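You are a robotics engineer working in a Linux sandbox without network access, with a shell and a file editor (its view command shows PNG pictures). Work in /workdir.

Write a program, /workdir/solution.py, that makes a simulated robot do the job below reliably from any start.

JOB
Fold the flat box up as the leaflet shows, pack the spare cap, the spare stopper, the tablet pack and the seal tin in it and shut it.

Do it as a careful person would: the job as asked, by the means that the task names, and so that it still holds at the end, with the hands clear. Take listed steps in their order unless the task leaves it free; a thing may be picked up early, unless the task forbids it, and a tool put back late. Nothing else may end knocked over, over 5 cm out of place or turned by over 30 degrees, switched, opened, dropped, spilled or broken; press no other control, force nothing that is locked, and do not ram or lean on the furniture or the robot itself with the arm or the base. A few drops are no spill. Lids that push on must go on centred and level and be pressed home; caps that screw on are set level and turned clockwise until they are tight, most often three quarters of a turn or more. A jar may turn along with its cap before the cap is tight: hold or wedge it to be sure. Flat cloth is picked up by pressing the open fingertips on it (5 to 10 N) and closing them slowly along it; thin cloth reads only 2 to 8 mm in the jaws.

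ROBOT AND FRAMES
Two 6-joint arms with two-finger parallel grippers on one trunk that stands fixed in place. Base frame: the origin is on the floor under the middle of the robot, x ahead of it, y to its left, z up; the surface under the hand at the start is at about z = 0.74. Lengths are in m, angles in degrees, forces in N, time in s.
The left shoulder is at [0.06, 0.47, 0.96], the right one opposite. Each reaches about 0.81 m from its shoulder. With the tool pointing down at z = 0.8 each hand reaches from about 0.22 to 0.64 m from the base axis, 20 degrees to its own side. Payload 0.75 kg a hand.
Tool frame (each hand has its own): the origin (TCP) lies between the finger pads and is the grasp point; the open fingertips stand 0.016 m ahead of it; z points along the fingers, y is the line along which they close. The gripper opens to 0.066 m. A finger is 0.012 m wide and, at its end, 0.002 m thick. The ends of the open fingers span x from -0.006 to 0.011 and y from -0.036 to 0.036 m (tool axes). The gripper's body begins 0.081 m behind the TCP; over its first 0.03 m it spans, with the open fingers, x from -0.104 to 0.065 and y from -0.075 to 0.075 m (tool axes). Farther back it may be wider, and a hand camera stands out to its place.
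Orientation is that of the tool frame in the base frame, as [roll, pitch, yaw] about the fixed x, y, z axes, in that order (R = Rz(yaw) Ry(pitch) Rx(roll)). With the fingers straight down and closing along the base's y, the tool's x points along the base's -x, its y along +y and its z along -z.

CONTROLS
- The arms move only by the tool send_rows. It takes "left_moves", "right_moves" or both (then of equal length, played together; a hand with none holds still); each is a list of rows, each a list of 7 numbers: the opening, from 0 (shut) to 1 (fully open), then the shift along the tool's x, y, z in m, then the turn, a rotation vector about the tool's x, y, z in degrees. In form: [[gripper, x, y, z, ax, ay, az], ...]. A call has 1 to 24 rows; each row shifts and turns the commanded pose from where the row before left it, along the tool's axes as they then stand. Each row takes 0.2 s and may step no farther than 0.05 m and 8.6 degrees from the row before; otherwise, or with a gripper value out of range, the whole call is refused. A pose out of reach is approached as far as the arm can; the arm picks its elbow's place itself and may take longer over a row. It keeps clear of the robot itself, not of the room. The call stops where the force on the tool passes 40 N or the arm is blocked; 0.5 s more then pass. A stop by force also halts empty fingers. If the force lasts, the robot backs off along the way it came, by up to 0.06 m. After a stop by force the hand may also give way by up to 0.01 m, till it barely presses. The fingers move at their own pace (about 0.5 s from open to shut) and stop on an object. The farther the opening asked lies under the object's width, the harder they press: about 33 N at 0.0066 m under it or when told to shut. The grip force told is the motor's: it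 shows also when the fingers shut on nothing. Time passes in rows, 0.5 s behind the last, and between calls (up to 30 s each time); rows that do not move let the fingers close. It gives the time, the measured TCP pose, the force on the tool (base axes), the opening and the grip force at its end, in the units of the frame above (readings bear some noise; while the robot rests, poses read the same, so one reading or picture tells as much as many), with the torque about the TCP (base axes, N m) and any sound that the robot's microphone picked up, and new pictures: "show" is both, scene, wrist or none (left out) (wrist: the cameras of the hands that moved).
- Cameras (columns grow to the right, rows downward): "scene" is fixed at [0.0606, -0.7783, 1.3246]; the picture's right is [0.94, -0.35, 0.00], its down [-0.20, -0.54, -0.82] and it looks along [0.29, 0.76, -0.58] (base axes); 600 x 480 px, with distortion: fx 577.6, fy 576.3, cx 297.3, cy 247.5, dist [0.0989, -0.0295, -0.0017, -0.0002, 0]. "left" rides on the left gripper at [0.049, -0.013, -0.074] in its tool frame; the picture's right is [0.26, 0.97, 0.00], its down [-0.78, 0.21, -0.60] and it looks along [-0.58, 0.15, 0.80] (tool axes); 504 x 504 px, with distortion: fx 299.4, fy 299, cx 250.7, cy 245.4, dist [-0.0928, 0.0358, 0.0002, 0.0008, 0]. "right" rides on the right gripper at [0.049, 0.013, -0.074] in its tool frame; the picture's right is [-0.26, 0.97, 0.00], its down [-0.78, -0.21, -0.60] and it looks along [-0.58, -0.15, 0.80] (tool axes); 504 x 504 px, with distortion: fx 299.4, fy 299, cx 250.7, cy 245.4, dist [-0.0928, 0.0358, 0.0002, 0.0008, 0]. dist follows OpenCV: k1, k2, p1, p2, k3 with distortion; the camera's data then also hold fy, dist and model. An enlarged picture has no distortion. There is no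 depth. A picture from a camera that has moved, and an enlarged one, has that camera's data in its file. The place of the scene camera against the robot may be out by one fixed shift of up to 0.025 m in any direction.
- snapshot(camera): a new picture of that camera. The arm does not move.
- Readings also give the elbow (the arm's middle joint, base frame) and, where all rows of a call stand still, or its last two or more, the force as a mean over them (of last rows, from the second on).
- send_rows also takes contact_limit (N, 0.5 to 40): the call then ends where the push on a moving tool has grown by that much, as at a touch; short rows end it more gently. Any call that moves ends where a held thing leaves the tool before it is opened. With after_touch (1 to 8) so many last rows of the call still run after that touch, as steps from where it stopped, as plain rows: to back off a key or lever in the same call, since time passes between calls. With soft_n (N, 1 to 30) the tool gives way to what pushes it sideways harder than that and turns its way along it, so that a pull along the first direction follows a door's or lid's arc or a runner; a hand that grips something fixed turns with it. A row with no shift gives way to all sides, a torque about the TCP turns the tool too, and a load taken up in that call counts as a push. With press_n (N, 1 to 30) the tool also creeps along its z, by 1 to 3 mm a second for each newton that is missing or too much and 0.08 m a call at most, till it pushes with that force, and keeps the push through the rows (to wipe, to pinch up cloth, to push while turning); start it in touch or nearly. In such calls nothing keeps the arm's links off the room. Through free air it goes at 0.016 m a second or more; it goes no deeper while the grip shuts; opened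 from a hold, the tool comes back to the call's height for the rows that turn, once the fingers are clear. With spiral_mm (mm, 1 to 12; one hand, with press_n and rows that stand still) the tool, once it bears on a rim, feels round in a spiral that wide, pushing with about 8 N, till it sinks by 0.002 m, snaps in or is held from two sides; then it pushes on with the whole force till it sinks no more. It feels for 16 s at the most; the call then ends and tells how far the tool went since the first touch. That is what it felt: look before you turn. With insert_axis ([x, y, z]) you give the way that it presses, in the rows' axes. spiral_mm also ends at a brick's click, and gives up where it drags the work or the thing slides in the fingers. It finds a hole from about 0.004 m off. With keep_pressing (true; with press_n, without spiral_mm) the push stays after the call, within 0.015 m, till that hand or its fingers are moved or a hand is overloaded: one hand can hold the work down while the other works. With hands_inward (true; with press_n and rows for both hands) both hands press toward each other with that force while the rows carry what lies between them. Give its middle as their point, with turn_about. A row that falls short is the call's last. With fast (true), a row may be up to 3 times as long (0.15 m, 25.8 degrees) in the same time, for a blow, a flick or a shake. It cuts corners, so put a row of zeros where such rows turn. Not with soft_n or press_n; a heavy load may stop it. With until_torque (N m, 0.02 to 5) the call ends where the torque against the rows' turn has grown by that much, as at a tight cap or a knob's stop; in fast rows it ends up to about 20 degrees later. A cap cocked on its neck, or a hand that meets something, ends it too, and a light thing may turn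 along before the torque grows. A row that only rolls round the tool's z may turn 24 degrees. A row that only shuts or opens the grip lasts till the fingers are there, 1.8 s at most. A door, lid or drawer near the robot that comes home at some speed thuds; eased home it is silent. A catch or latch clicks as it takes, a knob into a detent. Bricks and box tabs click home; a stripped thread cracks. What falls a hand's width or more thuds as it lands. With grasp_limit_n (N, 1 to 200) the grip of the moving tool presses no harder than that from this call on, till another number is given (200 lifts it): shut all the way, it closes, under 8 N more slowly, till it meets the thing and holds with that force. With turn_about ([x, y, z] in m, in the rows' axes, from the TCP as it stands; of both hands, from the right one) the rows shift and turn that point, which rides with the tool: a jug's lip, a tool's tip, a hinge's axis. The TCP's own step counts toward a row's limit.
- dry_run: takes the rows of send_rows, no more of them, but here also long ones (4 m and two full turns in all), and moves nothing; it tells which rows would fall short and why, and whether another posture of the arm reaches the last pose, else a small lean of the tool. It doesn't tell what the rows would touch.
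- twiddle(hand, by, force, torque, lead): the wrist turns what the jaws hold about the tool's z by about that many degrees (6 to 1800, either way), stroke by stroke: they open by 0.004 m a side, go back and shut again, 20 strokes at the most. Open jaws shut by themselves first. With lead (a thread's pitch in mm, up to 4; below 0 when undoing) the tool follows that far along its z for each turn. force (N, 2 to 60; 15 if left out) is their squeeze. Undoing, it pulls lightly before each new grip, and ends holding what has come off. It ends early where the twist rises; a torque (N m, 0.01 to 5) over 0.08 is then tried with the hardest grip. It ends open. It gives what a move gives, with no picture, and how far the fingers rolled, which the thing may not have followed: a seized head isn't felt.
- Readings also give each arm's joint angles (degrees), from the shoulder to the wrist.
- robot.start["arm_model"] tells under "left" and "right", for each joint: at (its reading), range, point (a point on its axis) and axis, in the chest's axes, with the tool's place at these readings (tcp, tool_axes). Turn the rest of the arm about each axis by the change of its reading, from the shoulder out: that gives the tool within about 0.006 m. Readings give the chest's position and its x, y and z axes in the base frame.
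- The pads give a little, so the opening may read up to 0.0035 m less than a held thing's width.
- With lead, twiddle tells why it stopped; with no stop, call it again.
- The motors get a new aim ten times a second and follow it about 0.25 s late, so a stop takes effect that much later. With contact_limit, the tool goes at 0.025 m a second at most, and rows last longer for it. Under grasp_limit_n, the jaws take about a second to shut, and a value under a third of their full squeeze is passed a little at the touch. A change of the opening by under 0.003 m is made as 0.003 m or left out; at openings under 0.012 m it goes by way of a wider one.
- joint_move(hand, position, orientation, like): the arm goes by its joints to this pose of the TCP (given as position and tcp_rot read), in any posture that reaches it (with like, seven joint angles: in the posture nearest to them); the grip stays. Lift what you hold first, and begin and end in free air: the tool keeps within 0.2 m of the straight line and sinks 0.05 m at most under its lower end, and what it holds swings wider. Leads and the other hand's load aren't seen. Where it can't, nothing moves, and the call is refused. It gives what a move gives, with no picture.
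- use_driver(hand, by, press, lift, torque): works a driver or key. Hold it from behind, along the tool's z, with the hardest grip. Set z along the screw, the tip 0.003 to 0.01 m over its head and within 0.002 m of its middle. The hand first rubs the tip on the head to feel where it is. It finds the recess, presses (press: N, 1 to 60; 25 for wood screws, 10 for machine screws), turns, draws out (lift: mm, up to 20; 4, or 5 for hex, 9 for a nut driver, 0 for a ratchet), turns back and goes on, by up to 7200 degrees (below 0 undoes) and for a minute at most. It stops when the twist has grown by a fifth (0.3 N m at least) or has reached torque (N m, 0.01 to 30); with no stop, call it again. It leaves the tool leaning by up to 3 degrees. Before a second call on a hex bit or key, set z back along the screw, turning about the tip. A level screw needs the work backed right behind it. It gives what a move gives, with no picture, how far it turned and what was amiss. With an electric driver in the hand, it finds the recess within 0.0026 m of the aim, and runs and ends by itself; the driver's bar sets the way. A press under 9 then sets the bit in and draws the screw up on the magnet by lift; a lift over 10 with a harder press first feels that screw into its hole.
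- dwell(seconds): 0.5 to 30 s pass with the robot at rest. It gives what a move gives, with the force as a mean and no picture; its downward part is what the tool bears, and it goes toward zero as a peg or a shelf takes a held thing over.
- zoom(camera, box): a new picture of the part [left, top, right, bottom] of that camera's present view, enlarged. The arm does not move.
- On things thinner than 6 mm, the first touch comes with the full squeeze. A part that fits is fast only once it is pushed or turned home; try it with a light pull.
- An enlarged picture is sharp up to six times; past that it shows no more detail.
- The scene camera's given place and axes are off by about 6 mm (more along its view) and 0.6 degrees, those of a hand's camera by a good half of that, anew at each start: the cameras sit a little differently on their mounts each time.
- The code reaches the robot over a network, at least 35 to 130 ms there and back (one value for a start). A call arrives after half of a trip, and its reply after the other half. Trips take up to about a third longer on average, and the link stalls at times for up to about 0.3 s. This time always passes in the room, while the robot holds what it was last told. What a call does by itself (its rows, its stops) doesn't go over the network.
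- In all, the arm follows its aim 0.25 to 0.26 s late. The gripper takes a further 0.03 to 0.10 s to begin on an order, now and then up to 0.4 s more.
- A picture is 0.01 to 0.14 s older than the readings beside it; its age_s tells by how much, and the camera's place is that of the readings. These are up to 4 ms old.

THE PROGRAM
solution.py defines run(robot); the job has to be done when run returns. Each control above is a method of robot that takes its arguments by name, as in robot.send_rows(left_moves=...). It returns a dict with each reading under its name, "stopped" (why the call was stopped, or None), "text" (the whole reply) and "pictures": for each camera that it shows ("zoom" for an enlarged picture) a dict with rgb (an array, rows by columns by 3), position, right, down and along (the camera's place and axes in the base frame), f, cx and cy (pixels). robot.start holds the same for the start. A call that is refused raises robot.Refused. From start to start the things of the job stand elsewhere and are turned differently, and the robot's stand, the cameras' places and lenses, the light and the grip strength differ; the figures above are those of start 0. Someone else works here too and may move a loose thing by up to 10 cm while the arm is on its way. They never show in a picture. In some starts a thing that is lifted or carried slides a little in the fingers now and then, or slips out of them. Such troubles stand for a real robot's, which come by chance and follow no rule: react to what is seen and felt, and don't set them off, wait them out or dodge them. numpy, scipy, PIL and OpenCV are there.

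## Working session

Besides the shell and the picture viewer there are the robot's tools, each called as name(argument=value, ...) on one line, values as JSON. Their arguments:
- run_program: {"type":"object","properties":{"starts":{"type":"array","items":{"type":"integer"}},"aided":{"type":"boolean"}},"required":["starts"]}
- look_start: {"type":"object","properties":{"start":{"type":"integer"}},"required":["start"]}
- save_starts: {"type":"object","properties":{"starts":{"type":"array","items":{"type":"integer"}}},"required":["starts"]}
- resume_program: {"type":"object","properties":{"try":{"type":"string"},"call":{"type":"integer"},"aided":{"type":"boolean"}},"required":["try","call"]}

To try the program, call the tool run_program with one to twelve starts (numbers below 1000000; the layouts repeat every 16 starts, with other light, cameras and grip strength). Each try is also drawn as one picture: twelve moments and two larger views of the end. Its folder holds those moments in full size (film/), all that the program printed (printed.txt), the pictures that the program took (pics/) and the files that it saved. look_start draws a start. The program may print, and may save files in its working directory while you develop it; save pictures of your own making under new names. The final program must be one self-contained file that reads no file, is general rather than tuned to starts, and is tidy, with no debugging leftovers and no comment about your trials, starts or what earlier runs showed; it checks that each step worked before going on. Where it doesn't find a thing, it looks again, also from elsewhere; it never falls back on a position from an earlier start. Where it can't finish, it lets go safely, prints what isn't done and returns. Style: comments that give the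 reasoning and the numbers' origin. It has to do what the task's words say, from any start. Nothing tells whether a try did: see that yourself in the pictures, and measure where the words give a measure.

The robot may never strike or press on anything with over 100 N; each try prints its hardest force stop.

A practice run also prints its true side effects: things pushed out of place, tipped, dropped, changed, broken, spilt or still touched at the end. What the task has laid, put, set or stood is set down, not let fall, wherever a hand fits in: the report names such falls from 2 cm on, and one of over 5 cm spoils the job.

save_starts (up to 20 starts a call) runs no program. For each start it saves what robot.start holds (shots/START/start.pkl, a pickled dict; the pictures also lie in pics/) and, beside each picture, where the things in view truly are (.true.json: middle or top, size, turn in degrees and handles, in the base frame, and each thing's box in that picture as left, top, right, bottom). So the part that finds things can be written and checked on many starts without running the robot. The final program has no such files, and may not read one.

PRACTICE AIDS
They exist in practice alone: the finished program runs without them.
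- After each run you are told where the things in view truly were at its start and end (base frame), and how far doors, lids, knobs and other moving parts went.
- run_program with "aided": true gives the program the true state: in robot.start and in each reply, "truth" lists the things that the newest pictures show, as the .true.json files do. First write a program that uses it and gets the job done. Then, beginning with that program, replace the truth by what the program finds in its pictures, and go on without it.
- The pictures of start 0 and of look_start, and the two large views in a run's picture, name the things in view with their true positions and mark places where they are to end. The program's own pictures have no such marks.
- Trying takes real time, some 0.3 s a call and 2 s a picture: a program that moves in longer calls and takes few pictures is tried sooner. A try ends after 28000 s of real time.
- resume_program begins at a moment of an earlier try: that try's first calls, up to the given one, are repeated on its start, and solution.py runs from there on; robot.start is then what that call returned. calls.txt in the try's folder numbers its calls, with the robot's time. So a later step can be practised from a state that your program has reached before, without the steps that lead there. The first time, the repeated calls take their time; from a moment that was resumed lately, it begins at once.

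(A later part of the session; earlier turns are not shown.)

```bash
cd /workdir; cat src/f_fold*
```

```text
# --------------------------------------------------------------------------------------------------
# Folding.  A crease yields at about 14 degrees; bent farther and held for some seconds, it springs
# back to 0.58 of the angle.  So each panel is bent well past the angle that it is to keep.
# --------------------------------------------------------------------------------------------------
KEPT = 0.58
HOLD = 4.0
HOOKED = (52, 42, 65)           # where front wall, wall top and inner wall spring back to from their locked place


class Crease:
    """Axes at one place of a crease: `out` along the unbent panel, `up` off it, `side` along it toward the hand's side."""

    def __init__(self, box, hand, panel, along):
        parent, out, distance = CREASES[panel]
        self.origin = box.at(*(vec(*out) * distance + along * np.abs(out[::-1])), CARD / 2, parent)
        self.out, self.up = box.way(*out, 0, parent), box.way(0, 0, 1, parent)
        self.axis = np.cross(self.out, self.up)
        self.side = self.axis * np.sign(self.axis @ box.way(0.01, 1)) * (1 if hand == "left" else -1)
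        # The inner wall's tabs are not counted.
        self.width = (OUTLINES[panel] @ out).max() - distance - 3.1 * (panel == "inner")

    def at(self, out, up):
        return self.origin + out * self.out + up * self.up

    def turn(self, angle):
        return expm(rad(angle) * self.axis)

    def hand(self, lean_out, lean_side, roll):
        """Fingers that close across the crease; returns the axes and which finger (sign of y) is the outer one."""
        z = -(self.up + np.tan(rad(lean_side)) * self.side)
        R = self.turn(-lean_out) @ tool(z, np.cross(z, -roll * self.side))
        return R, np.sign(R[:, 1] @ self.out)


class Pinch:
    """Starts a fold in card that lies flat, where no finger gets under it.

    One fingertip presses on the card inside the crease, the other stands on the table against the panel's edge.
    Closing them while the hand rolls up lifts the edge by friction.
    """

    def __init__(self, box, hand, panel, along, lean=0, second=False):
        self.crease = c = Crease(Box(box.centre, box.yaw), hand, panel, along)
        self.R, self.outer = c.hand(0, lean, -1)
        # A wide pinch has the better lever, but its inner fingertip may slide under the hard squeeze and let the edge
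        # go.  So every second pinch is narrow and gentle, as are all on the inner wall: that would otherwise share its
        # bend with the wall top, 7 mm before it, and need twice the roll.
        narrow = second or panel == "inner"
        self.span, self.squeeze, self.peak = (c.width + 10, 12, 33) if narrow else (SPAN, 19, 30)
        # The outer fingertip lands this far off the edge; if a pinch has failed, it may have stood on the card.
        self.off = 6 if second else 4.5
        self.foot = c.at(c.width + self.off - self.span, 5 * np.sin(rad(lean)) + CARD / 2)

    def pose(self, tilt, g=None, share=0.0, up=0.0, press=26, apart=None, shove=0):
        """The hand tilted about the inner fingertip; `share` of the press goes to the outer one."""
        R, g, apart = self.crease.turn(tilt) @ self.R, g or self.span, apart or self.span
        return Pose(self.foot + up * UP + R[:, 1] * self.outer * apart * share, R, g,
                    (0, self.outer * apart * (share - 0.5), TIP), -press * UP - shove * self.crease.out, press == 0)

    def chord(self, angle, gap):
        """Slope and length of the line between the fingertips, `gap` apart on the flat card, at this angle of the panel."""
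        width = self.crease.width
        out, up = gap - width + width * np.cos(rad(angle)), width * np.sin(rad(angle))
        return deg(np.arctan2(up, out)), np.hypot(out, up)

    def keys(self):
        slope, length = self.chord(self.peak, self.span - 6)
        return [self.pose(-7, share=1, up=4.5), self.pose(2, up=80), self.pose(slope - 3, apart=length)]


class Push:
    """Bends a panel whose edge stands off the table, with the pad of the outer one of the open fingers."""

    def __init__(self, box, hand, panel, along, lean_out=8, lean_side=20, roll=1, g=SPAN):
        self.crease, self.g, self.first = Crease(box, hand, panel, along), g, max(box.angles[panel], 0)
        self.R, self.outer = self.crease.hand(lean_out, lean_side, roll)
        self.rest = 5 * np.sin(rad(lean_side))

    def tip(self, out, up, push=(0, 0, 0)):
        return Pose(self.crease.at(out, up + self.rest), self.R, self.g, (0, self.outer * self.g / 2, TIP), push)

    def pose(self, angle):
        """The fingertip hangs a little below the edge; the crease takes about 5 N there, and at first the finger
        also has to press inward, so that the edge does not slide off it."""
        c, a = self.crease, rad(angle)
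        push = c.turn(angle) @ (5 * c.up - np.interp(angle, (30, 65), (6, 0)) * c.out)
        under = np.interp(angle, (30, 90), (np.clip(c.width * np.sin(rad(self.first)) - 4, 6, 12), 11))
        if angle < 90:
            return self.tip(c.width * np.cos(a) + 1, max(c.width * np.sin(a) - under, -3), push)
        return self.tip((c.width - under) * np.cos(a) + 1.5 * np.sin(a), (c.width - under) * np.sin(a) - 1.5 * np.cos(a), push)


class Folder(Worker):
    def __init__(self, robot):
        super().__init__(robot)
        self.pinches = dict.fromkeys(CREASES, 0)

    def against(self, hand, poses, pace, share=0.7, **options):
        """Moves one hand while the other, which pins the box, leans against its push."""
        held = self.arms[other(hand)].goal
        self.go(pace, **{hand: poses, other(hand): [held.but(push=held.push * UP - share * p.push * LEVEL) for p in poses]},
                **options)

    def pinch_up(self, hand, panel, along, lean=0):
        pinch = Pinch(self.box, hand, panel, along, lean, self.pinches[panel] % 2)
        arm, c, pose, peak, span = self.arms[hand], pinch.crease, pinch.pose, pinch.peak, pinch.span
        self.pinches[panel] += 1

        def heights():
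            return np.array([arm.point((0, s * pinch.outer * arm.width / 2, TIP))[2] for s in (-1, 1)])

        self.hover(hand, pose(2, up=80, press=0))
        self.move(hand, pose(2, up=12, press=0), 20, free=True)
        # Both tips have to bear, which they do only within a degree of tilt; so each is first touched down alone.
        self.move(hand, [pose(2, press=0), pose(2)], 5)
        floor = heights()
        self.move(hand, pose(-7, share=1, up=4.5, press=22), 3)
        floor[1] = heights()[1]
        level = deg((floor[1] - floor[0]) / span)
        for _ in range(4):
            self.move(hand, pose(level, share=0.2), 2)
            off = heights() - floor
            if off[0] < 0.25 and off[1] < 0.6:
                break
            level -= deg((off[1] - off[0] - 0.2) / span)
        # The opening asked lies 8.5 mm under the card, which gives the whole squeeze even if the box is 3 mm off.
        self.move(hand, pose(level, span - pinch.off - 8.5, 0.1, apart=span - 5), 50, rest=2,
                  grasp_limit_n=min(pinch.squeeze, 14))
        self.note(("squeezed", round(level, 1), _, floor - TABLE, self.reading[hand + "_finger_force"]))
        gap = arm.width
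        pinch.foot = pinch.foot + c.out * ((arm.point((0, -pinch.outer * arm.width / 2, TIP)) - pinch.foot) @ c.out)

        def bent(angle, under, **more):
            slope, length = pinch.chord(angle, gap)
            return pose(level + slope, min(length - under, SPAN), apart=length, **more)

        # The edge holds by friction up to about a degree for each newton of squeeze; the inner tip would slide
        # under so hard a squeeze, were the hand not shoved against it.
        self.move(hand, [bent(3, 10, shove=3.5), bent(7, 10, shove=7)], 50)
        self.move(hand, [bent(a, 13, shove=7, press=min(25 + a / 5, 28)) for a in np.arange(8, peak + 1, 1.5)],
                  50, rest=5, grasp_limit_n=pinch.squeeze)
        self.note(("peak", self.reading[hand + "_finger_force"]))
        self.move(hand, [bent(0.73 * peak, 8, press=22), bent(peak / 3, 0, press=14), bent(peak / 5, -7, press=8)], 4)
        clear = bent(peak / 5, -9, press=0)
        self.move(hand, [clear.but(4 * UP), clear.but(70 * UP + 5 * c.out)], 15)

    def push_over(self, hand, push, top):
        first, c = push.first, push.crease
        start = push.pose(first)
        self.hover(hand, start.slack(8 * c.out + 80 * UP))
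        self.move(hand, start.slack(8 * c.out + 4 * UP), 15, free=True)
        self.against(hand, [start.slack(), start.but(push=-7 * c.out if first < 30 else start.push)], 5)
        self.note("edge")
        self.against(hand, [push.pose(a) for a in np.linspace(first, top, int((top - first) / 12) + 2)], 4.5)
        self.wait(HOLD)
        self.note("held")
        self.against(hand, [push.pose(a).slack() for a in np.linspace(top, KEPT * top - 14, 5)], 8)
        self.lift_clear(hand)

    def raise_panel(self, hand, panel, along, goal, spare, pin, lean=0, **how):
        """Brings a panel from flat to `goal` degrees, or up to `spare` less."""
        top = goal / KEPT
        u, v = self.box.local(Crease(self.box, hand, panel, along).origin)[:2]

        def keys(box):
            pinch, push = Pinch(box, hand, panel, along, lean), Push(box, hand, panel, along, **how)
            starting = pinch.keys() if box.angles[panel] < 5 else []
            return [(hand, p) for p in starting + [push.pose(push.first).but(8 * push.crease.out), push.pose(top)]] + [
                (other(hand), self.holder(box, other(hand), *pin))]

        def act():
            self.arrange(keys)
            if self.box.angles[panel] < 5:
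                self.pinch_up(hand, panel, along, lean)
                self.box = self.box.bent({panel: 11})
            else:
                self.pin(other(hand), self.holder(self.box, other(hand), *pin))
                self.push_over(hand, Push(self.box, hand, panel, along, **how), top)
                self.lift_clear(other(hand))
                self.box = self.box.bent({panel: goal})

        self.until(lambda: self.box.angles[panel] > goal - spare, act, lambda: self.look(u, v, [panel]), 7)
        # The edge of its shadow can make a panel look farther bent than it ever was.
        self.box = self.box.bent({panel: min(self.box.angles[panel], goal + 3)})

    def peg(self, box, ear, angle, off=0, push=0):
        """The outer fingertip behind an ear at this angle, 40 mm from its crease.

        The hand leans so that only the tip touches, low down: pushed higher up, the side tips inward and the ear jams on
        the flat wall under it.
        """
        hand, s = HANDS[ear[0] == "back ear"], ear[1]
        side, c, a = self.arms[hand].side, Crease(box, hand, ear, s * 108), rad(angle)
        z = -box.way(s * np.interp(angle, (50, 146), (0.07, -0.15)), 0.33 * side, 1)
        R, g = tool(z, np.cross(z, box.way(0, side))), np.interp(angle, (0, 50), (SPAN, 36))
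        # The fingertip is 12 mm wide and 2 mm thick.
        off += CARD / 2 + 6 * abs(np.sin(a)) + 2 * max(-np.cos(a), 0)
        at = (0, np.sign(R[:, 1] @ box.way(s, 0)) * g / 2, TIP)
        return Pose(c.origin + c.turn(angle) @ (40 * c.out - off * c.up), R, g, at, push * c.turn(angle) @ c.up)

    def base_pin(self, box, hand):
        return self.holder(box, hand, 0, 5, 32, 12) if hand == "left" else self.holder(box, hand, 0, -30)

    def tray_keys(self, box):
        keys = [(h, self.base_pin(box, h)) for h in HANDS]
        for hand, name in zip(HANDS, ("front ear", "back ear")):
            keys += [(hand, self.peg(box, (name, s), a, 14).but(up * UP))
                     for s in (NEAR, FAR) for a, up in ((0, 60), (0, 0), (145, 0))]
        return keys + self.front_keys(box)

    def fold_ear(self, ear, top=146):
        """A finger sweeps round the ear's crease like a peg."""
        hand = HANDS[ear[0] == "back ear"]
        self.arrange(self.tray_keys)
        first, peg = self.box.angles[ear], lambda *a, **k: self.peg(self.box, ear, *a, **k)
        self.pin(other(hand), self.base_pin(self.box, other(hand)), 18)
        self.hover(hand, peg(first, 14).but(60 * UP))
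        self.move(hand, peg(first, 14), 15, free=True)
        self.move(hand, [peg(first + a, push=2.5) for a in (0, 12, 24, 36)], 7)
        self.note("begun")
        self.move(hand, [peg(a, push=2.5) for a in np.linspace(first + 36, top, 9)], 7)
        self.wait(HOLD)
        self.note("held")
        self.move(hand, [peg(a) for a in np.linspace(top, KEPT * top - 15, 5)], 10)
        self.lift_clear(*HANDS)
        self.box = self.box.bent({ear: KEPT * top})

    def on_inner(self, box, angles, g, lean, force=0, radius=33, off=1.5, finger=-1):
        """A left fingertip on the inner wall's outer face, for these angles of front wall, wall top and inner wall."""
        box = box.bent(zip(FRONT, angles))
        R = tool(-box.way(0, np.tan(rad(lean)), 1), box.way(0, 1))
        return Pose(box.at(38, 124 + radius, CARD / 2 - off, "inner"), R, g,
                    (0, finger * g / 2 - 1, TIP), box.way(0, 0, force, "inner"))

    def clamp(self, box, g, up, press=0):
        """The right hand's inner fingertip on the base at the foot of the near side, the other finger outside it."""
        c = Crease(box, "right", ("side", NEAR), -12)
        R, outer = c.hand(-3, 20, 1)
        return Pose(c.at(-4.5, up + 3.2), R, g, (0, -outer * g / 2, TIP), -press * UP, press == 0)

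    def on_top(self, box):
        """The shut right hand on the wall top, leaning away from the left one."""
        z = -box.way(-0.62, -0.3, 1)
        return self.either("right", Pose(box.at(-60, 69, 49), tool(z, np.cross(z, box.way(0, 1))), 0))

    def front_keys(self, box):
        pinch = Pinch(box, "left", "inner", 0)
        left = pinch.keys() + [self.on_inner(box, (0, 0, 0), 36, 48, radius=50, finger=1),
                               self.on_inner(box, (89, 75, 20), 36, 30, finger=1), self.on_inner(box, (90, 92, 60), 30, 0)]
        return [("left", p) for p in left] + [("right", self.clamp(box, 44, 0)), ("right", self.on_top(box))]

    def clamp_side(self):
        """Pins the box and holds the near side upright, so that its ear stops the front wall at 90 degrees."""
        tip, inward = lambda *a: self.clamp(self.box, *a), self.box.way(1, 0)
        self.hover("right", tip(44, 90).but(8 * inward))
        self.move("right", [tip(44, 45).but(8 * inward), tip(44, 8).but(2 * inward)], 15, free=True)
        self.move("right", [tip(44, 0), tip(44, 0, 20)], 6)
        self.move("right", [tip(g, 0, 20) for g in (36, 28, 20, 12, 4, 0)], 8, grasp_limit_n=20)
        self.note("clamped")

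    def roll_front(self):
        """The outer finger slides under the inner wall, raises the front wall and bends the wall top over."""
        outer = lambda angles, lean, force=0, **more: self.on_inner(self.box, angles, 36, lean, force, finger=1, **more)
        start = outer((0, 0, 0), 48, radius=51)
        self.hover("left", start.but(80 * UP))
        self.move("left", start.but(12 * UP), free=True)
        self.move("left", [start.but(3.5 * UP), outer((0, 0, 0), 48, radius=34).but(3.5 * UP)], 5)
        self.note("under")
        # The angles are those in which the three creases yield under a push on the inner wall.
        self.against("left", [outer(*step) for step in (
            ((3, 14, 8), 48, 2), ((12, 20, 12), 48, 3), ((25, 22, 13), 45, 3), ((40, 22, 13), 40, 3),
            ((55, 22, 13), 35, 3), ((70, 22, 13), 30, 3), ((88, 24, 14), 30, 4), ((89, 40, 17), 30, 6),
            ((89, 55, 18), 30, 6), ((89, 75, 20), 30, 6))], 6, 0.5)
        self.wait(2)
        self.note("rolled")
        self.against("left", [outer(angles, 30) for angles in ((85, 60, 15), (65, 48, 10), (45, 38, 6))], 10)
        self.move("left", self.arms["left"].goal.but(self.box.way(0, 15, 30)))
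        self.box = self.box.bent(zip(FRONT, (52, 43, 10)))

    def draw_down(self):
        """The fingers straddle the front wall and draw the inner wall down against it."""
        first, inner = [self.box.angles[k] for k in FRONT], lambda *a, **k: self.on_inner(self.box, *a, **k)
        if first[1] + first[2] < 80:
            start = inner(first, 36, 25, off=12)
            way = [inner(np.maximum(first, angles), *more) for angles, *more in (
                (first, 36, 25, 0), ((70, 55, 13), 40, 20, 3), ((88, 65, 17), 45, 15, 5),
                ((89, 75, 20), 45, 10, 6), ((89, 92, 28), 44, 6, 7))]
        else:
            # A wall that has been down before stands bent like a hook; the outer finger has to set it upright.
            start = inner(HOOKED, 52, 42, off=10)
            way = [inner((front, *HOOKED[1:]), g, lean).but(push=self.box.way(0, -force))
                   for front, g, lean, force in ((52, 42, 42, 0), (70, 39, 26, 3), (89, 39, 8, 4))]
        self.hover("left", start.but(45 * UP))
        self.move("left", start, 15, free=True)
        self.against("left", way, 5, 0.5, grasp_limit_n=12)
        self.note("hooked")
        for angles, g in (((89, 92, 45), 37), ((90, 92, 60), 30)):
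            self.against("left", [inner(angles, g, 0).but(push=self.box.way(0, 4, -8), lead=False)], 4, 0.6)
            self.note(angles)

    def land_on_top(self):
        """The box gives way to the left hand by some millimetres; that hand's outer finger tells where the wall now is."""
        left = self.arms["left"]
        shift = self.box.local(left.point((0, left.width / 2, TIP)))[1] - CREASES["front"][2] - CARD / 2
        top = self.on_top(self.box).but(self.box.way(0, np.clip(shift, -6, 6)))
        self.move("right", top.but(20 * UP), 20, free=True)
        self.move("right", top, 6)
        return top

    def lock_front(self):
        """The left hand pinches the two walls together, so lightly that the inner one can slide, and the right hand
        presses on the wall top till both tabs click.  If an ear is caught under the wall top, each round of pinching,
        pressing and easing works it a little farther."""
        left, right = self.arms["left"], self.arms["right"]
        pinch = Pose(self.box.at(38, 69, 17), left.goal.R, 0, push=-4 * UP, lead=False)
        self.against("left", [pinch.but(g=22), pinch], 50, grasp_limit_n=10)
        self.note("pinched")
        held = right.goal.slack(g=44)
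        self.move("right", held, 10)
        self.move("right", held.but(self.box.way(10, 0, 60)), 15)
        self.box, self.clicks = self.box.bent(zip(FRONT, (89, 80, 95))), 0
        self.hover("right", self.on_top(self.box).but(self.box.way(-60, -60, 60)))
        top = self.land_on_top()
        press = lambda force, rest=3: self.move("right", top.but(push=-force * UP, lead=False), 6, rest=rest)
        for turn in range(8):
            press(31 if turn else 28)
            # Both walls with an ear between them are 10 mm thick.  A gap means that a tab stands on the base, short
            # of its slot: it gets on only while the press is off.
            if 12.5 < left.width < 20:
                self.note("standing")
                press(1)
                self.grip("left", 0, 22)
                self.grip("left", 0, 12)
                self.note("eased")
                press(31)
            self.note(("pressed", self.clicks))
            if right.point()[2] < top.p[2] - 9:
                self.note("slid off")
                self.move("right", top.but(right.point() - top.p + 25 * UP), 10)
                top = self.land_on_top()
                continue
            gaping = left.width > 12.5
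            self.grip("left", 18)
            self.wait(1)
            self.note(("opened", self.clicks))
            if self.clicks > 1 or turn == 7:
                break
            press(8, 2)
            press(20, 0)
            self.grip("left", 0, 22 if gaping or turn % 3 == 1 else 14)
        # Opened wide, the fingers come free even of a wall that springs back.
        self.move("left", [pinch.slack(g=30), pinch.slack(self.box.way(0, 7), g=SPAN)], 12)
        self.move("right", top.but(30 * UP), 10)
        self.lift_clear(*HANDS)
        self.box = self.box.bent(LATCHED if self.clicks > 1 else zip(FRONT, HOOKED))

    def fold_front(self):
        self.arrange(self.front_keys)
        front, top = self.box.angles["front"], self.box.angles["top"]
        # A fingertip gets under an edge that stands 3 mm high.  Each further pinch would weaken the inner wall's crease.
        if front < 25 and self.box.at(0, 165, 0, "inner")[2] < TABLE + 3.3:
            self.pinch_up("left", "inner", 0)
            self.box = self.box.bent({"top": 10, "inner": 6})
            return
        self.clamp_side()
        if front + top < 60:
            self.roll_front()
            self.look(0, 100, FRONT, ["left"])
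            if self.box.angles["front"] < 30:
                raise Trouble("the finger missed the front wall")
        self.draw_down()
        self.lock_front()

    def on_flap_edge(self, box, back, g, up=0):
        box = box.bent({"back": 0.8 * back, "lid": 0.25 * back})
        R = tool(box.way(0, 1, -0.15, "flap"), box.way(0, 0, 1, "flap"))
        return Pose(box.at(0, -277 - up, CARD / 2, "flap"), R, g)

    def lift_lid(self, top=40):
        """The right hand takes the flap and lifts the lid till it stays off the table."""
        grip = lambda *a: self.on_flap_edge(self.box, *a)
        self.hover("right", grip(0, 30, 70))
        self.move("right", grip(0, 30), 15, free=True)
        self.grip("right", 0, 15)
        self.move("right", [grip(a, 0) for a in np.linspace(0, top, 7)], 10)
        self.wait(3)
        self.note("lifted")
        self.move("right", [grip(a, 0) for a in np.linspace(top, 0.4 * top, 4)], 10)
        self.move("right", [grip(0.4 * top, 30), grip(0.4 * top, 30, 45)], 15)
        self.box = self.box.bent({"back": 11, "lid": 1})

    def under_lid(self, box, back, lid, under=14, off=0):
        """The pad of the right hand's rear finger on the lid's outer face, at its end."""
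        box = box.bent({"back": back, "lid": lid})
        R = tool(-box.way(0, -np.tan(rad(40)), 1), box.way(0, 1))
        way = R[:, 2] if R[:, 2] @ box.way(0, 0, -1, "lid") > 0 else box.way(0, 1, 0, "lid")
        return Pose(box.at(0, -255, -off, "lid") + under * way, R, SPAN, (0, -SPAN / 2, TIP))

    def back_keys(self, box):
        right = [self.on_flap_edge(box, 0, 30), self.on_flap_edge(box, 0, 30, 70), self.on_flap_edge(box, 40, 0),
                 self.under_lid(box, 11, 1, 10, 8), self.under_lid(box, 92, 12)]
        return [("right", p) for p in right] + [("left", self.holder(box, "left", 0, -5, 28))]

    def raise_back(self):
        self.pin("left", self.holder(self.box, "left", 0, -5, 28), 14)
        if self.box.at(0, -255, 0, "lid")[2] < TABLE + 20:
            self.lift_lid()
        else:
            back, lid = self.box.angles["back"], self.box.angles["lid"]
            start = self.under_lid(self.box, back, lid, 10, 8)
            self.hover("right", start.but(self.box.way(0, -45, 70)))
            self.move("right", [start.but(self.box.way(0, -20, 10)), start], 15, free=True)
            self.move("right", [self.under_lid(self.box, a, 12) for a in np.linspace(back, 92, 13)], 12)
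            self.wait(HOLD)
            self.note("held")
            self.move("right", [self.under_lid(self.box, a, 4) for a in np.linspace(90, 45, 7)], 20)
            self.move("right", self.arms["right"].goal.but(self.box.way(0, -50, 30)))
            self.box = self.box.bent({"back": 44, "lid": 2})
        self.lift_clear("left")
```

```bash
cd /workdir; cat src/a_core.py; cat src/g_job.py
```

```text
import re
from contextlib import suppress
from itertools import product

import cv2
import numpy as np
from scipy.ndimage import gaussian_filter1d, map_coordinates, minimum_filter1d
from scipy.optimize import least_squares
from scipy.spatial.transform import Rotation

# --------------------------------------------------------------------------------------------------
# Small geometry.  Lengths are in mm throughout, except in the robot's own calls.
# --------------------------------------------------------------------------------------------------
HANDS = ("left", "right")
TABLE = 740.0
UP = np.array([0.0, 0.0, 1.0])
LEVEL = np.array([1.0, 1.0, 0.0])
DOWN = np.diag([-1.0, 1.0, -1.0])
rad, deg, norm = np.radians, np.degrees, np.linalg.norm


def vec(*a):
    return np.array(a, float)


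def unit(v):
    return v / (norm(v, axis=-1, keepdims=True) + 1e-12)


def bearing(degrees):
    return vec(np.cos(rad(degrees)), np.sin(rad(degrees)), 0)


def rot_y(a):
    c, s = np.cos(a), np.sin(a)
    return np.array([[c, 0, s], [0, 1, 0], [-s, 0, c]])


def rot_z(a):
    c, s = np.cos(a), np.sin(a)
    return np.array([[c, -s, 0], [s, c, 0], [0, 0, 1]])


def expm(w):
    return cv2.Rodrigues(np.array(w, float))[0]


def logm(R):
    return Rotation.from_matrix(R).as_rotvec()


def tool(z, y):
    """Tool axes with the fingers along z that close as nearly along y as they can."""
    z = unit(z)
    y = unit(y - z * (z @ y))
    return np.column_stack([np.cross(y, z), y, z])


def flipped(R):
    """The same grip with the hand rolled half a turn."""
    return R * vec(-1, -1, 1)


def other(hand):
    return HANDS[hand == "left"]


class Trouble(Exception):
    """A step could not be done."""


# --------------------------------------------------------------------------------------------------
# The arms
# --------------------------------------------------------------------------------------------------
# Links as robot.start["arm_model"] gives them with all joints at zero.
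TURNS = (rot_z, rot_y, rot_y, rot_z, rot_y, rot_z)
LINKS = np.array([[0, 0, 0], [59.55, 0, 300], [0, 0, 200], [0, 0, 100], [0, 0, 104.7], [0, 0, 95]])
UPPER, CRANK = np.hypot(59.55, 300), np.arctan2(59.55, 300)
FORE, HAND = 300.0, 199.7
# The joints' ranges less a margin for the lag; the elbow is straight at 11 degrees.
Q_LOW, Q_HIGH = rad([-170, -100, 22, -171, -101, -171]), rad([170, 66, 172, 171, 122, 171])
# The joints act as springs (N m / rad) with dry friction, which shows as a play between command and reading.
GAIN = vec(70, 265, 250, 55, 70, 15)
PLAY = rad([0.05, 0.78, 0.35, 0.1, 0.15, 0.15])
SAG = rad(0.12)                 # per N m of own weight at the shoulder and the elbow
TIP = 16.0                      # fingertips ahead of the TCP
MIDDLE = vec(2.8, 0, 0)         # the fingertips' middle lies this far beside the tool's z; all poses count from it
SPAN = 66.0                     # widest opening
# Balls (x, y, z, radius; tool axes) round one finger, counted from its pad, and round the rail, cameras and wrist.
FINGER = np.array([(3, 1, 11, 6), (2, 4, 0, 10), (-8, 8, -16, 12), (8, 8, -16, 12), (-13, 13, -36, 16),
                   (13, 13, -36, 16), (0, 17, -62, 22)], float)
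BODY = np.array([(0, y, -90, 22) for y in (-60, -30, 0, 30, 60)] + [(44, 0, -90, 27), (-92, 0, -120, 27), (-60, 0, -130, 26)]
                + [(0, 0, z, 36) for z in (-125, -165, -205)], float)


def chain(q):
    """Pose of the TCP from the shoulder, and the joints' places and axes."""
    R, p, places, axes = np.eye(3), np.zeros(3), [], []
    for turn, link, a in zip(TURNS, LINKS, q):
        places.append(p)
        axes.append(R[:, 2 if turn is rot_z else 1])
        R = R @ turn(a)
        p = p + R @ link
    return p, R, np.array(places), np.array(axes)


def unchain(p, R, near):
    """Joint angles for a TCP pose from the shoulder, with the wrist's posture nearest to `near`."""
    w = p - HAND * R[:, 2]
    bend = np.arccos(np.clip((w @ w - UPPER ** 2 - FORE ** 2) / (2 * UPPER * FORE), -1, 1))
    waist = np.arctan2(w[1], w[0])
    lift = np.arctan2(np.hypot(w[0], w[1]), w[2]) - np.arctan2(FORE * np.sin(bend), UPPER + FORE * np.cos(bend))
    W = (rot_z(waist) @ rot_y(lift + bend)).T @ R
    both = [vec(waist, lift - CRANK, bend + CRANK, np.arctan2(s * W[1, 2], s * W[0, 2]),
                s * np.arccos(np.clip(W[2, 2], -1, 1)), np.arctan2(s * W[2, 1], -s * W[2, 0])) for s in (1, -1)]
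    return min(both, key=lambda q: np.abs(q - near)[3:5].sum())


def within(q, margin=0):
    return bool((q > Q_LOW + rad(margin)).all() and (q < Q_HIGH - rad(margin)).all())


def sag(q):
    """How far the arm's own weight (about 0.8, 0.7 and 0.9 kg a link) pulls the joints down."""
    p, R, places, _ = chain(q)
    reach = np.hypot(*np.array([0.68 * places[2], places[3], p - 125 * R[:, 2], places[2]])[:, :2].T) / 1000
    mass = vec(0.8, 0.7, 0.9)
    return SAG * 9.81 * vec(0, mass @ reach[:3], mass[1:] @ (reach[1:3] - reach[3]), 0, 0, 0)


class Pose:
    """Where a hand is to be: the point `at` of the tool at p, its axes R, the opening g and a push in N.

    `lead` adds the joints' play to the command; in contact that would turn into force, so there it is off.
    """

    def __init__(self, p, R, g, at=(0, 0, TIP), push=(0, 0, 0), lead=True):
        self.p, self.R, self.g, self.lead = np.array(p, float), R, float(g), lead
        self.at, self.push = np.array(at, float), np.array(push, float)

    @property
    def tcp(self):
        return self.p - self.R @ self.at

    def but(self, shift=(0, 0, 0), **changes):
        new = Pose(**{**vars(self), **changes})
        new.p = new.p + shift
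        return new

    def slack(self, shift=(0, 0, 0), **changes):
        return self.but(shift, push=(0, 0, 0), lead=True, **changes)

    def toward(self, other, t):
        return Pose(self.p + t * (other.p - self.p), self.R @ expm(t * logm(self.R.T @ other.R)),
                    self.g + t * (other.g - self.g), other.at, self.push + t * (other.push - self.push), other.lead)


class Arm:
    """One arm: what its motors read, what it was told, and where its hand truly is."""

    def __init__(self, name, start):
        self.name = name
        self.side = 1 if name == "left" else -1
        self.shoulder = vec(60, 470 * self.side, 0) + 1000 * np.array(start["chest position"])
        # Errors that the pictures reveal: 6 joint zeros, the base's shift and tilt, the camera's shift and turn.
        self.errors = np.zeros(17)
        # How often each hue has come up in the hand camera's pictures.
        self.hues = 0
        self.read(start)
        p, R = self.true()
        shot = start["pictures"][name]
        self.mount = (R.T @ (1000 * np.array(shot["position"]) - p),
                      R.T @ np.column_stack([shot[k] for k in ("right", "down", "along")]))
        self.goal = Pose(p, R, SPAN)
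        self.settle()
        # The first command points straight down.
        self.told = (self.told[0], DOWN.copy())

    def settle(self):
        """Takes the command to be where the arm now rests."""
        self.told = chain(self.q - sag(self.q))[:2]
        self.aim, self.heading, self.bias = self.q.copy(), np.zeros(6), np.zeros(6)
        self.goal = Pose(*self.true(), self.goal.g, at=(0, 0, 0))

    def read(self, reading):
        rough = rad(np.delete(reading[self.name + "_joint angles"], 2)) * vec(-self.side, 1, 1, -self.side, 1, -self.side)
        # The pose is read more finely than the joints, so the angles come from it.
        R = Rotation.from_euler("xyz", reading[self.name + "_tcp_rot"], degrees=True).as_matrix()
        q = unchain(1000 * np.array(reading[self.name + "_position"]) - self.shoulder, R, rough)
        self.q = q if np.abs(q - rough).max() < rad(0.6) else rough
        self.width = 1000 * reading[self.name + "_width"]
        self.force = np.array(reading[self.name + "_contact_force"])

    def true(self, q=None, errors=None):
        """The TCP's true pose for these motor angles."""
        e = self.errors if errors is None else errors
        p, R = chain((self.q if q is None else q) + e[:6])[:2]
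        B = expm([e[9], e[10], 0])
        return self.shoulder + e[6:9] + B @ (p + R @ MIDDLE), B @ R

    def camera(self, q=None, errors=None):
        """The hand camera's true place and its axes (right, down, along)."""
        e = self.errors if errors is None else errors
        p, R = self.true(q, e)
        return p + R @ (self.mount[0] + e[11:14]), R @ expm(e[14:]) @ self.mount[1]

    def point(self, at=None):
        p, R = self.true()
        return p + R @ (self.goal.at if at is None else np.array(at, float))

    def balls(self, q, g):
        """Middles and radii of balls that cover the hand and the forearm."""
        p, R = self.true(q)
        finger = FINGER + vec(0, g / 2, 0, 0)
        hand = np.vstack([finger, finger * vec(1, -1, 1, 1), BODY])
        places = chain(q)[2] + self.shoulder
        return np.vstack([p + (hand[:, :3] - MIDDLE) @ R.T, np.linspace(places[2], places[4], 8)]), np.r_[hand[:, 3], [34] * 8]

    def solve(self, pose, near=vec(0, 0, 0, 0, 1, 0)):
        """Motor angles for a true pose; unless told otherwise, with the forearm rolled as little as can be."""
        e = self.errors
        B = expm([e[9], e[10], 0])
        return unchain(B.T @ (pose.tcp - pose.R @ MIDDLE - self.shoulder - e[6:9]), B.T @ pose.R, near + e[:6]) - e[:6]

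    def reaches(self, pose, margin=0):
        return within(self.solve(pose), margin)

    def step(self, q, pose):
        """The step that brings the motors to q: the command leads by the play, the sag and the wanted push."""
        self.heading = np.clip(self.heading + (q - self.aim) / rad(0.15), -1, 1)
        self.aim, self.goal = q, pose
        p, R, places, axes = chain(q)
        lever = np.cross(axes, p + R @ pose.at - places) / 1000
        p0, R0 = self.told
        self.told = p, R = chain(q + self.bias + PLAY * self.heading * pose.lead - sag(q) + lever @ pose.push / GAIN)[:2]
        return p - p0, R0, logm(R0.T @ R)

    def learn(self):
        """In free air, what is left between aim and reading is the command's own offset."""
        if abs(self.aim[4]) > rad(20):
            self.bias += 0.6 * np.clip(self.aim - self.q, -rad(1.5), rad(1.5)) * (np.abs(self.heading) > 0.9)


# --------------------------------------------------------------------------------------------------
# The job
# --------------------------------------------------------------------------------------------------
class Job(Packer):
    def until(self, done, act, check, tries):
        """Acts and checks till the step is done; a stop or a slip only costs a try."""
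        for _ in range(tries):
            if done():
                return
            try:
                act()
                check()
            except Trouble as trouble:
                self.note(("trouble", str(trouble)[:150]))
                self.let_go()
                check()
        if not done():
            raise Trouble("it did not work in several tries")

    def let_go(self):
        """Sets down what is carried, takes all pushes off, opens the fingers a little and gets both hands out of the way."""
        loaded, self.loaded = self.loaded, False
        for hand, arm in self.arms.items():
            if loaded and arm.goal.g == 0 and arm.width > 25:
                with suppress(Trouble):
                    self.move(hand, arm.goal.but((TABLE + GRIP_HEIGHT - arm.point((0, 0, TIP))[2]) * UP), 5, contact_limit=12)
            with suppress(Trouble):
                self.move(hand, arm.goal.slack(g=min(arm.width + 12, SPAN)), 50, rest=2)
                self.lift_clear(hand, height=120)
        for hand in sorted(HANDS, key=lambda h: -self.arms[h].goal.tcp[2]):
            with suppress(Trouble):
                self.stand_by(hand)

    def clear_table(self):
        for item in sorted(self.items, key=lambda i: (i.place[1] < 0, -abs(i.place[1]))):
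            self.until(lambda: not self.in_the_way(item), lambda: self.park(item), lambda: self.check_on(item), 4)
        self.look()

    def check_on(self, *things):
        place = np.mean([item.place for item in things], axis=0)
        pictures = self.from_above(HANDS[int(place[1] < -60)], place, 300)
        for item in things:
            item.update(pictures, 200) or self.hunt(item)

    def sides(self):
        # The far one comes first: upright it takes less room, so the box can then lie farther from the robot.
        for s in (FAR, NEAR):
            self.raise_panel("left", ("side", s), 30, 77, 12, (0, -30))

    def ears(self):
        for name, s in product(("front ear", "back ear"), (NEAR, FAR)):
            ear = (name, s)
            self.until(lambda: self.box.angles[ear] > 68, lambda: self.fold_ear(ear),
                       lambda: self.look(70 * s, 80 if name == "front ear" else -80, [ear]), 3)

    def front(self):
        self.until(lambda: self.box.latched, self.fold_front,
                   lambda: self.look(0, 90, FRONT, or_else=[LATCHED, zip(FRONT, HOOKED)]), 8)
        self.box = self.box.bent(LATCHED)
        self.look()

    def wings(self):
        for s in (FAR, NEAR):
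            self.raise_panel("right", ("wing", s), -198, 98, 9, (-10 * s, -140, 28), lean=8 * (s == FAR))

    def flap(self):
        self.raise_panel("right", "flap", 0, 58, 12, (0, -168), lean_out=20, lean_side=0, roll=-1, g=36)

    def back(self):
        self.arrange(self.last_keys)
        self.until(lambda: self.box.angles["back"] > 35, self.raise_back, lambda: self.look(0, -120, ["back", "lid"]), 5)

    def packed(self, item):
        return norm((item.place - self.box.at(*item.spot)) * LEVEL) < 11

    def fill(self):
        def pack_all():
            for item in self.items:
                self.until(lambda: self.packed(item), lambda: self.pack(item), lambda: self.check_on(item), 4)

        self.until(lambda: all(map(self.packed, self.items)), pack_all, lambda: self.check_on(*self.items), 2)
        self.look(0, -40, ["back", "lid"])

    def shut(self):
        self.until(lambda: self.box.angles["back"] + self.box.angles["lid"] > 176, self.shut_lid, self.check_lid, 5)


STEPS = ((Job.survey, "finding the box and the things"), (Job.clear_table, "making room"),
         (Job.sides, "folding the sides up"), (Job.ears, "folding the ears in"), (Job.front, "locking the front wall"),
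         (Job.wings, "folding the lid's wings"), (Job.flap, "folding the lid's flap"), (Job.back, "raising the back wall"),
         (Job.fill, "packing the four things"), (Job.shut, "shutting the lid"))


def run(robot):
    job = Job(robot)
    for i, (step, _) in enumerate(STEPS):
        try:
            step(job)
        except Exception as trouble:
            # Whatever went wrong, a refused call included, the hands must not be left pressing or holding.
            with suppress(robot.Refused):
                job.let_go()
            print(f"Not done: {', '.join(name for _, name in STEPS[i:])} ({trouble}).")
            return
    print("The box is folded, packed and shut.")
```

```bash
cd /workdir; cat src/e_work.py; ls runs | tail -30; sed -n 325,336p runs/103_start139/calls.txt | cut -c1-400
```

```text
# --------------------------------------------------------------------------------------------------
# Looking round, moving the things and sliding the box
# --------------------------------------------------------------------------------------------------
HOME = Box((400, 40), 0)        # both hands reach all of the box here
GRIP_HEIGHT = 7.0               # of the fingertips over a thing's foot


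class Worker(Mover):
    def __init__(self, robot):
        super().__init__(robot)
        self.items, self.table = items(), None

    def photograph(self, hand, pose):
        arm = self.arms[hand]
        self.hover(hand, pose)
        # Three rows at rest let the soft joints settle, as a picture may be older than the readings.
        self.play({hand: [(arm.aim, arm.goal)]}, rest=2, show="wrist")
        return [Picture(arm, self.reading["pictures"][hand])]

    def free_view(self, hand, target, offset, heading):
        """This viewpoint, or the nearest one toward the hand's shoulder that is within reach and clear."""
        arm = self.arms[hand]
        for shift in range(0, 260, 20):
            nearer = shift * unit((arm.shoulder + vec(150, 0, 0) - target) * LEVEL)
            pose = self.viewpoint(hand, target + 0.5 * nearer, offset + 0.5 * nearer, heading)
            if arm.reaches(pose, 2) and self.room(arm, arm.solve(pose), SPAN) > 20:
                return pose
        raise Trouble(f"the {hand} hand finds no place to look from")

    def from_above(self, hand, place, height, turn=0):
        self.stand_by(other(hand))
        away = unit((place - self.arms[hand].shoulder) * LEVEL)
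        return self.photograph(hand, self.free_view(hand, place, height * (UP - 0.15 * away), rot_z(rad(turn)) @ away))

    def survey(self):
        """Finds the blank, calibrates both arms on it, and maps the table and the things."""
        pictures = [Picture(self.arms[h], self.robot.start["pictures"][h]) for h in HANDS]
        self.stand_by("right")
        for hand, arm in self.arms.items():
            for x, y, turn in ((330, 0, 10), (400, 20, 95)):
                view = self.free_view(hand, vec(x, y * arm.side - 30, TABLE), vec(-10, 140 * arm.side, 430),
                                      bearing(-turn * arm.side))
                pictures += self.photograph(hand, view)
            self.stand_by(hand)
        calibration = Calibration(self.arms, pictures)
        for picture in pictures[:1:-1]:
            calibration.add(picture)
        for hand, arm in self.arms.items():
            self.box = calibration.blank
            views = sorted(self.calibration_views(arm)[:9], key=lambda view: arm.solve(view)[5])
            for view in views:
                pictures += self.photograph(hand, view)
                calibration.add(pictures[-1])
            if sum(sighting[0] is arm for sighting in calibration.sightings) < 6:
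                raise Trouble(f"the {hand} camera does not see the flat box well enough")
            for x in (330, 470):
                pictures += self.from_above(hand, vec(x, 370 * arm.side, TABLE), 400, 25 * arm.side * (x < 400))
            self.stand_by(hand)
        for picture in pictures:
            picture.eye, picture.axes = picture.arm.camera(picture.q)
        self.box, self.table = calibration.blank, Table(pictures[2:], calibration.blank)
        self.far_limit = self.table.far_limit
        for item in self.items:
            item.update(pictures[2:]) or self.hunt(item)
        self.note(calibration)

    def calibration_views(self, arm):
        """Views of the blank's ends that differ in every joint; irrational steps spread them evenly."""
        views = []
        for i in range(80):
            target = self.box.at(*[(70, 100), (-60, -200), (-60, 90), (80, -190), (40, -90)][i % 5])
            away = unit((target - arm.shoulder) * LEVEL)
            offset = unit(UP - 0.35 * away + 0.6 * np.sqrt(i * 0.755 % 1) * bearing(137.5 * i)) * (260 + 90 * (i * 0.57 % 1))
            view = self.viewpoint(arm.name, target, offset, rot_z(rad(220 * (i * 0.618 % 1) - 110)) @ away)
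            if arm.reaches(view, 4) and self.clearance(arm, arm.solve(view), SPAN) > 35:
                views.append(view)
        return views

    def hunt(self, item):
        """Looks all over the table for a thing that is not where it was."""
        places = [vec(x, y, TABLE) for x in (330, 520) for y in (-430, -230, -30, 230, 430)]
        views = [(HANDS[int(place[1] < 0)], place, 360) for place in places]
        if item.place is not None:
            near = HANDS[int(item.place[1] < 0)]
            views.sort(key=lambda view: norm(view[1] - item.place))
            views = [(near, item.place, 300, turn) for turn in (40, -40)] + views
        for view in views:
            with suppress(Trouble):
                if item.update(self.from_above(*view)):
                    return
        raise Trouble(f"the {item.name} is not to be seen")

    def look(self, u=0, v=-40, doubts=(), hands=HANDS, or_else=()):
        """Measures the box from either side of its point (u, v); `doubts` are the creases that were worked on."""
        guesses = [self.box] + [self.box.bent(angles) for angles in or_else]
        # A raised lid fits into the picture only from farther off.
        scale = 1.3 if np.vstack(solids(self.box))[:, 2].max() > TABLE + 130 else 1
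        for x, y, z, reach in ((-30, 190, 290, 15), (-80, 170, 350, 50), (10, 240, 330, 50)):
            pictures = []
            for hand in sorted(hands, key=lambda h: -self.arms[h].side * self.arms[h].goal.p[1]):
                side = self.arms[hand].side
                offset = scale * vec(x - 0.5 * u, y * side, z)
                pictures += self.photograph(hand, self.free_view(hand, self.box.at(0.5 * u, v), offset, bearing(-80 * side)))
            box = locate(pictures, guesses, doubts, reach)
            self.note(("LOOK", box, doubts, guesses, reach))
            if box:
                self.box = box
                return
        raise Trouble("the box is not to be made out")

    def margin(self, hand, pose):
        """How much a working pose has to spare, in mm: to the joints' limits, the room and the table's front edge."""
        arm = self.arms[hand]
        q = arm.solve(pose)
        joints = deg(np.minimum(q - Q_LOW, Q_HIGH - q)) * vec(5, 5, 1.5, 3, 3, 3)
        edge = min(pose.tcp[0], pose.p[0]) - self.table.front - 4 if pose.p[2] < TABLE + 10 else np.inf
        return min(joints.min(), 2 * (deg(abs(q[4])) - 6), self.room(arm, q, pose.g) + 8, edge)

    def choose_grasp(self, hand, item, target, closing=None):
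        """The hand's axes at the thing and at the target: it leans alike at both, so that the thing stays level."""
        arm, choices = self.arms[hand], []
        others = [i for i in self.items if i is not item]

        def best(place, turns, lean, g):
            rated = []
            for turn in turns:
                pose = Pose(place + GRIP_HEIGHT * UP, rot_z(rad(turn)) @ DOWN @ rot_y(rad(lean)), g)
                q = arm.solve(pose)
                p, r = arm.balls(q, g)
                gaps = [np.hypot(np.maximum(norm((p - i.place) * LEVEL, axis=1) - i.radius, 0),
                                 np.maximum(p[:, 2] - TABLE - i.height, 0))
                        for i in others] + [self.box.distance(p) + 5]
                spare = min(self.margin(hand, pose), self.margin(hand, pose.but(80 * UP)),
                            (np.min(gaps, axis=0) - r)[p[:, 2] > TABLE + 15].min() + 15)
                rated.append((min(spare, 25) - 0.02 * deg(abs(q[5])), pose.R))
            return max(rated, key=lambda r: r[0])

        for lean in (0, 10, -10, 20, -20, 30, -30, 40, -40):
            here = best(item.place, range(0, 360, 15) if item.round else (item.yaw, item.yaw + 180), lean, SPAN)
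            there = best(target, range(0, 360, 15) if closing is None else (closing + 90, closing - 90), lean, item.width)
            choices.append((here[0] + there[0] + 2 * min(here[0], there[0]) - 0.3 * abs(lean), here[1], there[1]))
        return max(choices, key=lambda c: c[0])[1:]

    def pick(self, item, target, closing=None):
        """Takes hold of a thing; returns the hand and the pose that sets it down at the target.

        Someone may move the thing while the arm is on its way, so the hand looks once more from just over it.  If the
        thing is not made out from there, the hand goes down only when a new look from above finds it at the same place.
        """
        seen = None
        for _ in range(6):
            hand = HANDS[int(item.place[1] < 0)]
            if not item.update(self.from_above(hand, item.place, 270), 150):
                self.hunt(item)
                continue
            R, R_there = self.choose_grasp(hand, item, target, closing)
            stayed, seen = seen is not None and norm(item.place - seen) < 8, item.place
            close_up = item.update(self.photograph(hand, Pose(seen + 55 * UP, R, SPAN)), 150)
            self.note((item.name, "close up", close_up, stayed))
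            if norm(item.place - seen) > 8 or not (close_up or stayed):
                continue
            self.move(hand, Pose(seen + GRIP_HEIGHT * UP, R, SPAN), 10, rest=1)
            width = self.grip(hand, 0, 10)
            self.note((item.name, "gripped", round(width, 1), (item.place - seen)[:2]))
            # The pads give by up to 3.5 mm.
            self.loaded = -5 < width - item.width < 3
            if self.loaded:
                return hand, Pose(target + GRIP_HEIGHT * UP, R_there, 0)
            self.grip(hand, SPAN)
            self.lift_clear(hand)
        raise Trouble(f"the {item.name} could not be gripped")

    def set_down(self, hand, item, pose, g):
        # Just over the other things, what the soft arm is off by is made up for.
        self.move(hand, pose.but(32 * UP), 12, rest=1)
        aim = pose.but(0.8 * (pose.p - self.arms[hand].point()) * LEVEL)
        self.move(hand, [aim.but(28 * UP), aim.but(4 * UP)], 12)
        self.move(hand, aim.but(push=-2 * UP), 4, rest=1)
        held, self.loaded = self.arms[hand].width > item.width - 8, False
        self.grip(hand, g)
        self.move(hand, [aim.but(up * UP, g=g) for up in (10, 75)], 15)
        if not held:
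            raise Trouble(f"the {item.name} slipped out")
        item.place = pose.p * LEVEL + TABLE * UP

    def in_the_way(self, item):
        """The blank is slid about, and the hands lean out low, over this stretch of the table."""
        return -400 < item.place[1] < 420 or self.box.distance(item.place[None])[0] < item.radius + 50

    def park(self, item):
        side = np.sign(item.place[1])
        free = cv2.erode(self.table.free, disc(item.radius + 22), borderValue=0) > 0
        places = GRID[free & (GRID[..., 1] * side > 432) & (np.abs(GRID[..., 0] - 430) < 125)]
        places = places[self.box.distance(places) > item.radius + 62]
        if not len(places):
            raise Trouble(f"there is no room to put the {item.name} aside")
        crowding = sum(np.maximum(i.radius + item.radius + 55 - norm(places - i.place, axis=1), 0)
                       for i in self.items if i is not item)
        target = places[(norm(places - item.place, axis=1) + np.abs(places[:, 1]) + 20 * crowding).argmin()]
        hand, there = self.pick(item, target)
        here = self.arms[hand].goal
        # It goes just high enough to pass over the other things.
        self.carry(hand, [here.p + 36 * UP, there.p + 36 * UP], there)
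        self.set_down(hand, item, there, SPAN)

    def carry(self, hand, points, pose):
        """Straight lines through the points; after the first the hand turns to the pose's axes, about the vertical and
        the way round that its wrist can."""
        arm, start = self.arms[hand], self.arms[hand].goal
        q, turn = arm.solve(pose), logm(pose.R @ start.R.T)[2]
        turn += 2 * np.pi * round(((q[0] - q[5]) - (arm.aim[0] - arm.aim[5]) - turn) / (2 * np.pi))
        places = list(np.linspace(points[0], points[1], 5)) + points[2:]
        way = [start.but(p=p, R=rot_z(min(i / 4, 1) * turn) @ start.R) for i, p in enumerate(places)]
        # All of the way is planned first: were some of it out of reach, the thing would still be on the table.
        self.straight(arm, way + [pose], 25)
        self.move(hand, way[0], 15)
        self.move(hand, way[1:], 25)

    def either(self, hand, pose):
        """The pose, or the same with the hand rolled half a turn, whichever twists the wrist less."""
        return min((pose, pose.but(R=flipped(pose.R))), key=lambda p: abs(self.arms[hand].solve(p)[5]))

    def holder(self, box, hand, u, v, lean=38, g=30):
        """The pose in which a hand pins the flat card, leaning to its own side to leave room for the other."""
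        own = box.way(0, self.arms[hand].side)
        z = -(UP + np.tan(rad(lean)) * own)
        return Pose(box.at(u, v, CARD + 5 * np.sin(rad(lean))), tool(z, np.cross(z, -own)), g)

    def pin(self, hand, pose, force=24):
        self.hover(hand, pose.but(80 * UP))
        self.move(hand, pose.but(15 * UP), free=True)
        self.move(hand, [pose, pose.but(push=-force * UP, lead=False)], 6)

    def rating(self, box, keys):
        """The least margin of a step's key poses with the box lying so."""
        corners = np.vstack(solids(box))
        spare = min((self.far_limit(corners[:, 1]) + 0.5 * (corners[:, 2] - TABLE) - corners[:, 0]).min() + 4,
                    box.centre[0] - 45 - self.table.front, 25)
        for hand, pose in keys(box):
            if spare < -30:
                break
            spare = min(spare, self.margin(hand, pose))
        return spare

    def arrange(self, keys):
        """Slides the box to where the poses that `keys` gives for it are all within reach, unless they are already."""
        for enough in (10, 7, 4, 2):
            now = self.rating(self.box, keys)
            if now > enough and abs(self.box.yaw) < 16:
                return
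            cost = lambda box: 0.03 * norm(box.centre - HOME.centre) + 0.2 * abs(box.yaw) - self.rating(box, keys)
            place = lambda d: Box(HOME.centre[:2] + d[:2], np.clip(d[2], -14, 14), self.box.angles)
            goal = place(search(lambda d: -cost(place(d)), np.diag([50, 50, 7]) ** 2, 5, 48))
            self.note(("arrange", round(now), round(self.rating(goal, keys)), goal.centre[:2].round(), round(goal.yaw)))
            if now > self.rating(goal, keys) - 5 and abs(self.box.yaw) < 16:
                return
            self.drag(goal)
            self.look()

    def drag(self, goal):
        """Both hands press on the card, far apart, and slide it: the fingers hold on card better than card on the table."""
        way = [self.box.changed(t * vec(*(goal.centre - self.box.centre)[:2], goal.yaw - self.box.yaw))
               for t in np.linspace(0, 1, 5)]
        flat = self.box.angles["side", NEAR] + self.box.angles["side", FAR] < 20
        places = {"left": (-8, 15, 50, 100) if flat else (-8, 15), "right": (-185, -150, -220)}
        tracks = {}
        for hand in HANDS:
            options = []
            for u, v, lean in product((0, 30, -30, 60) if flat else (0, 30, -30), places[hand], (20, 35)):
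                R = self.holder(HOME, hand, u, v, lean).R
                track = [self.holder(box, hand, u, v, lean).but(R=R) for box in way]
                spare = min(self.margin(hand, pose) for pose in (track[0], track[-1], track[0].but(80 * UP)))
                # Closer together, the fingers slip when they are to turn the card.
                options.append((min(spare, 3 * spare, 14) + 0.06 * abs(v + 96) - 0.01 * len(options), track))
            tracks[hand] = max(options, key=lambda o: o[0])[1]
        for hand, track in tracks.items():
            self.hover(hand, track[0].but(80 * UP))
        self.go(free=True, **{h: track[0].but(20 * UP) for h, track in tracks.items()})
        self.go(8, **{h: [track[0], track[0].but(push=-12 * UP, lead=False)] for h, track in tracks.items()})
        landed = {h: self.arms[h].point() - track[0].p for h, track in tracks.items()}
        # The card's friction on the table, 0.35 times the press, is fed forward; what the soft arms still lag is added.
        pull = {h: 4 * unit(track[-1].p - track[0].p) * min(1, norm(track[-1].p - track[0].p) / 10)
                for h, track in tracks.items()}
        self.go(8, rest=2, **{h: [p.but(push=pull[h] - 12 * UP, lead=False) for p in track[1:]] for h, track in tracks.items()})
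        for _ in range(4):
            lag = {h: (track[-1].p + landed[h] - self.arms[h].point()) * LEVEL for h, track in tracks.items()}
            if max(map(norm, lag.values())) < 3:
                break
            self.go(8, rest=2, **{h: self.arms[h].goal.but(np.clip(lag[h], -8, 8)) for h in HANDS})
        self.box = goal
        self.note("slid")
        self.go(8, **{h: track[-1].but(push=-8 * UP, lead=False) for h, track in tracks.items()})
        self.lift_clear(*HANDS)
091_start128
092_start128
093_start128
094_start128
095_start128
096_start128
097_start128
098_start128
099_start128
100_start128
101_start128
102_start128
102_start130
102_start131
102_start132
102_start133
102_start134
102_start135
102_start136
103_start137
103_start138
103_start139
103_start140
103_start141
103_start142
103_start143
103_start144
103_start145
104_start139
105_start139
325 761.0 s send_rows
326 762.2 s send_rows
327 767.4 s send_rows
328 768.4 s send_rows
329 769.4 s send_rows
330 771.4 s send_rows
331 772.4 s send_rows
332 774.3 s send_rows
333 776.6 s send_rows
334 778.0 s send_rows
335 779.8 s send_rows
336 782.8 s send_rows
```

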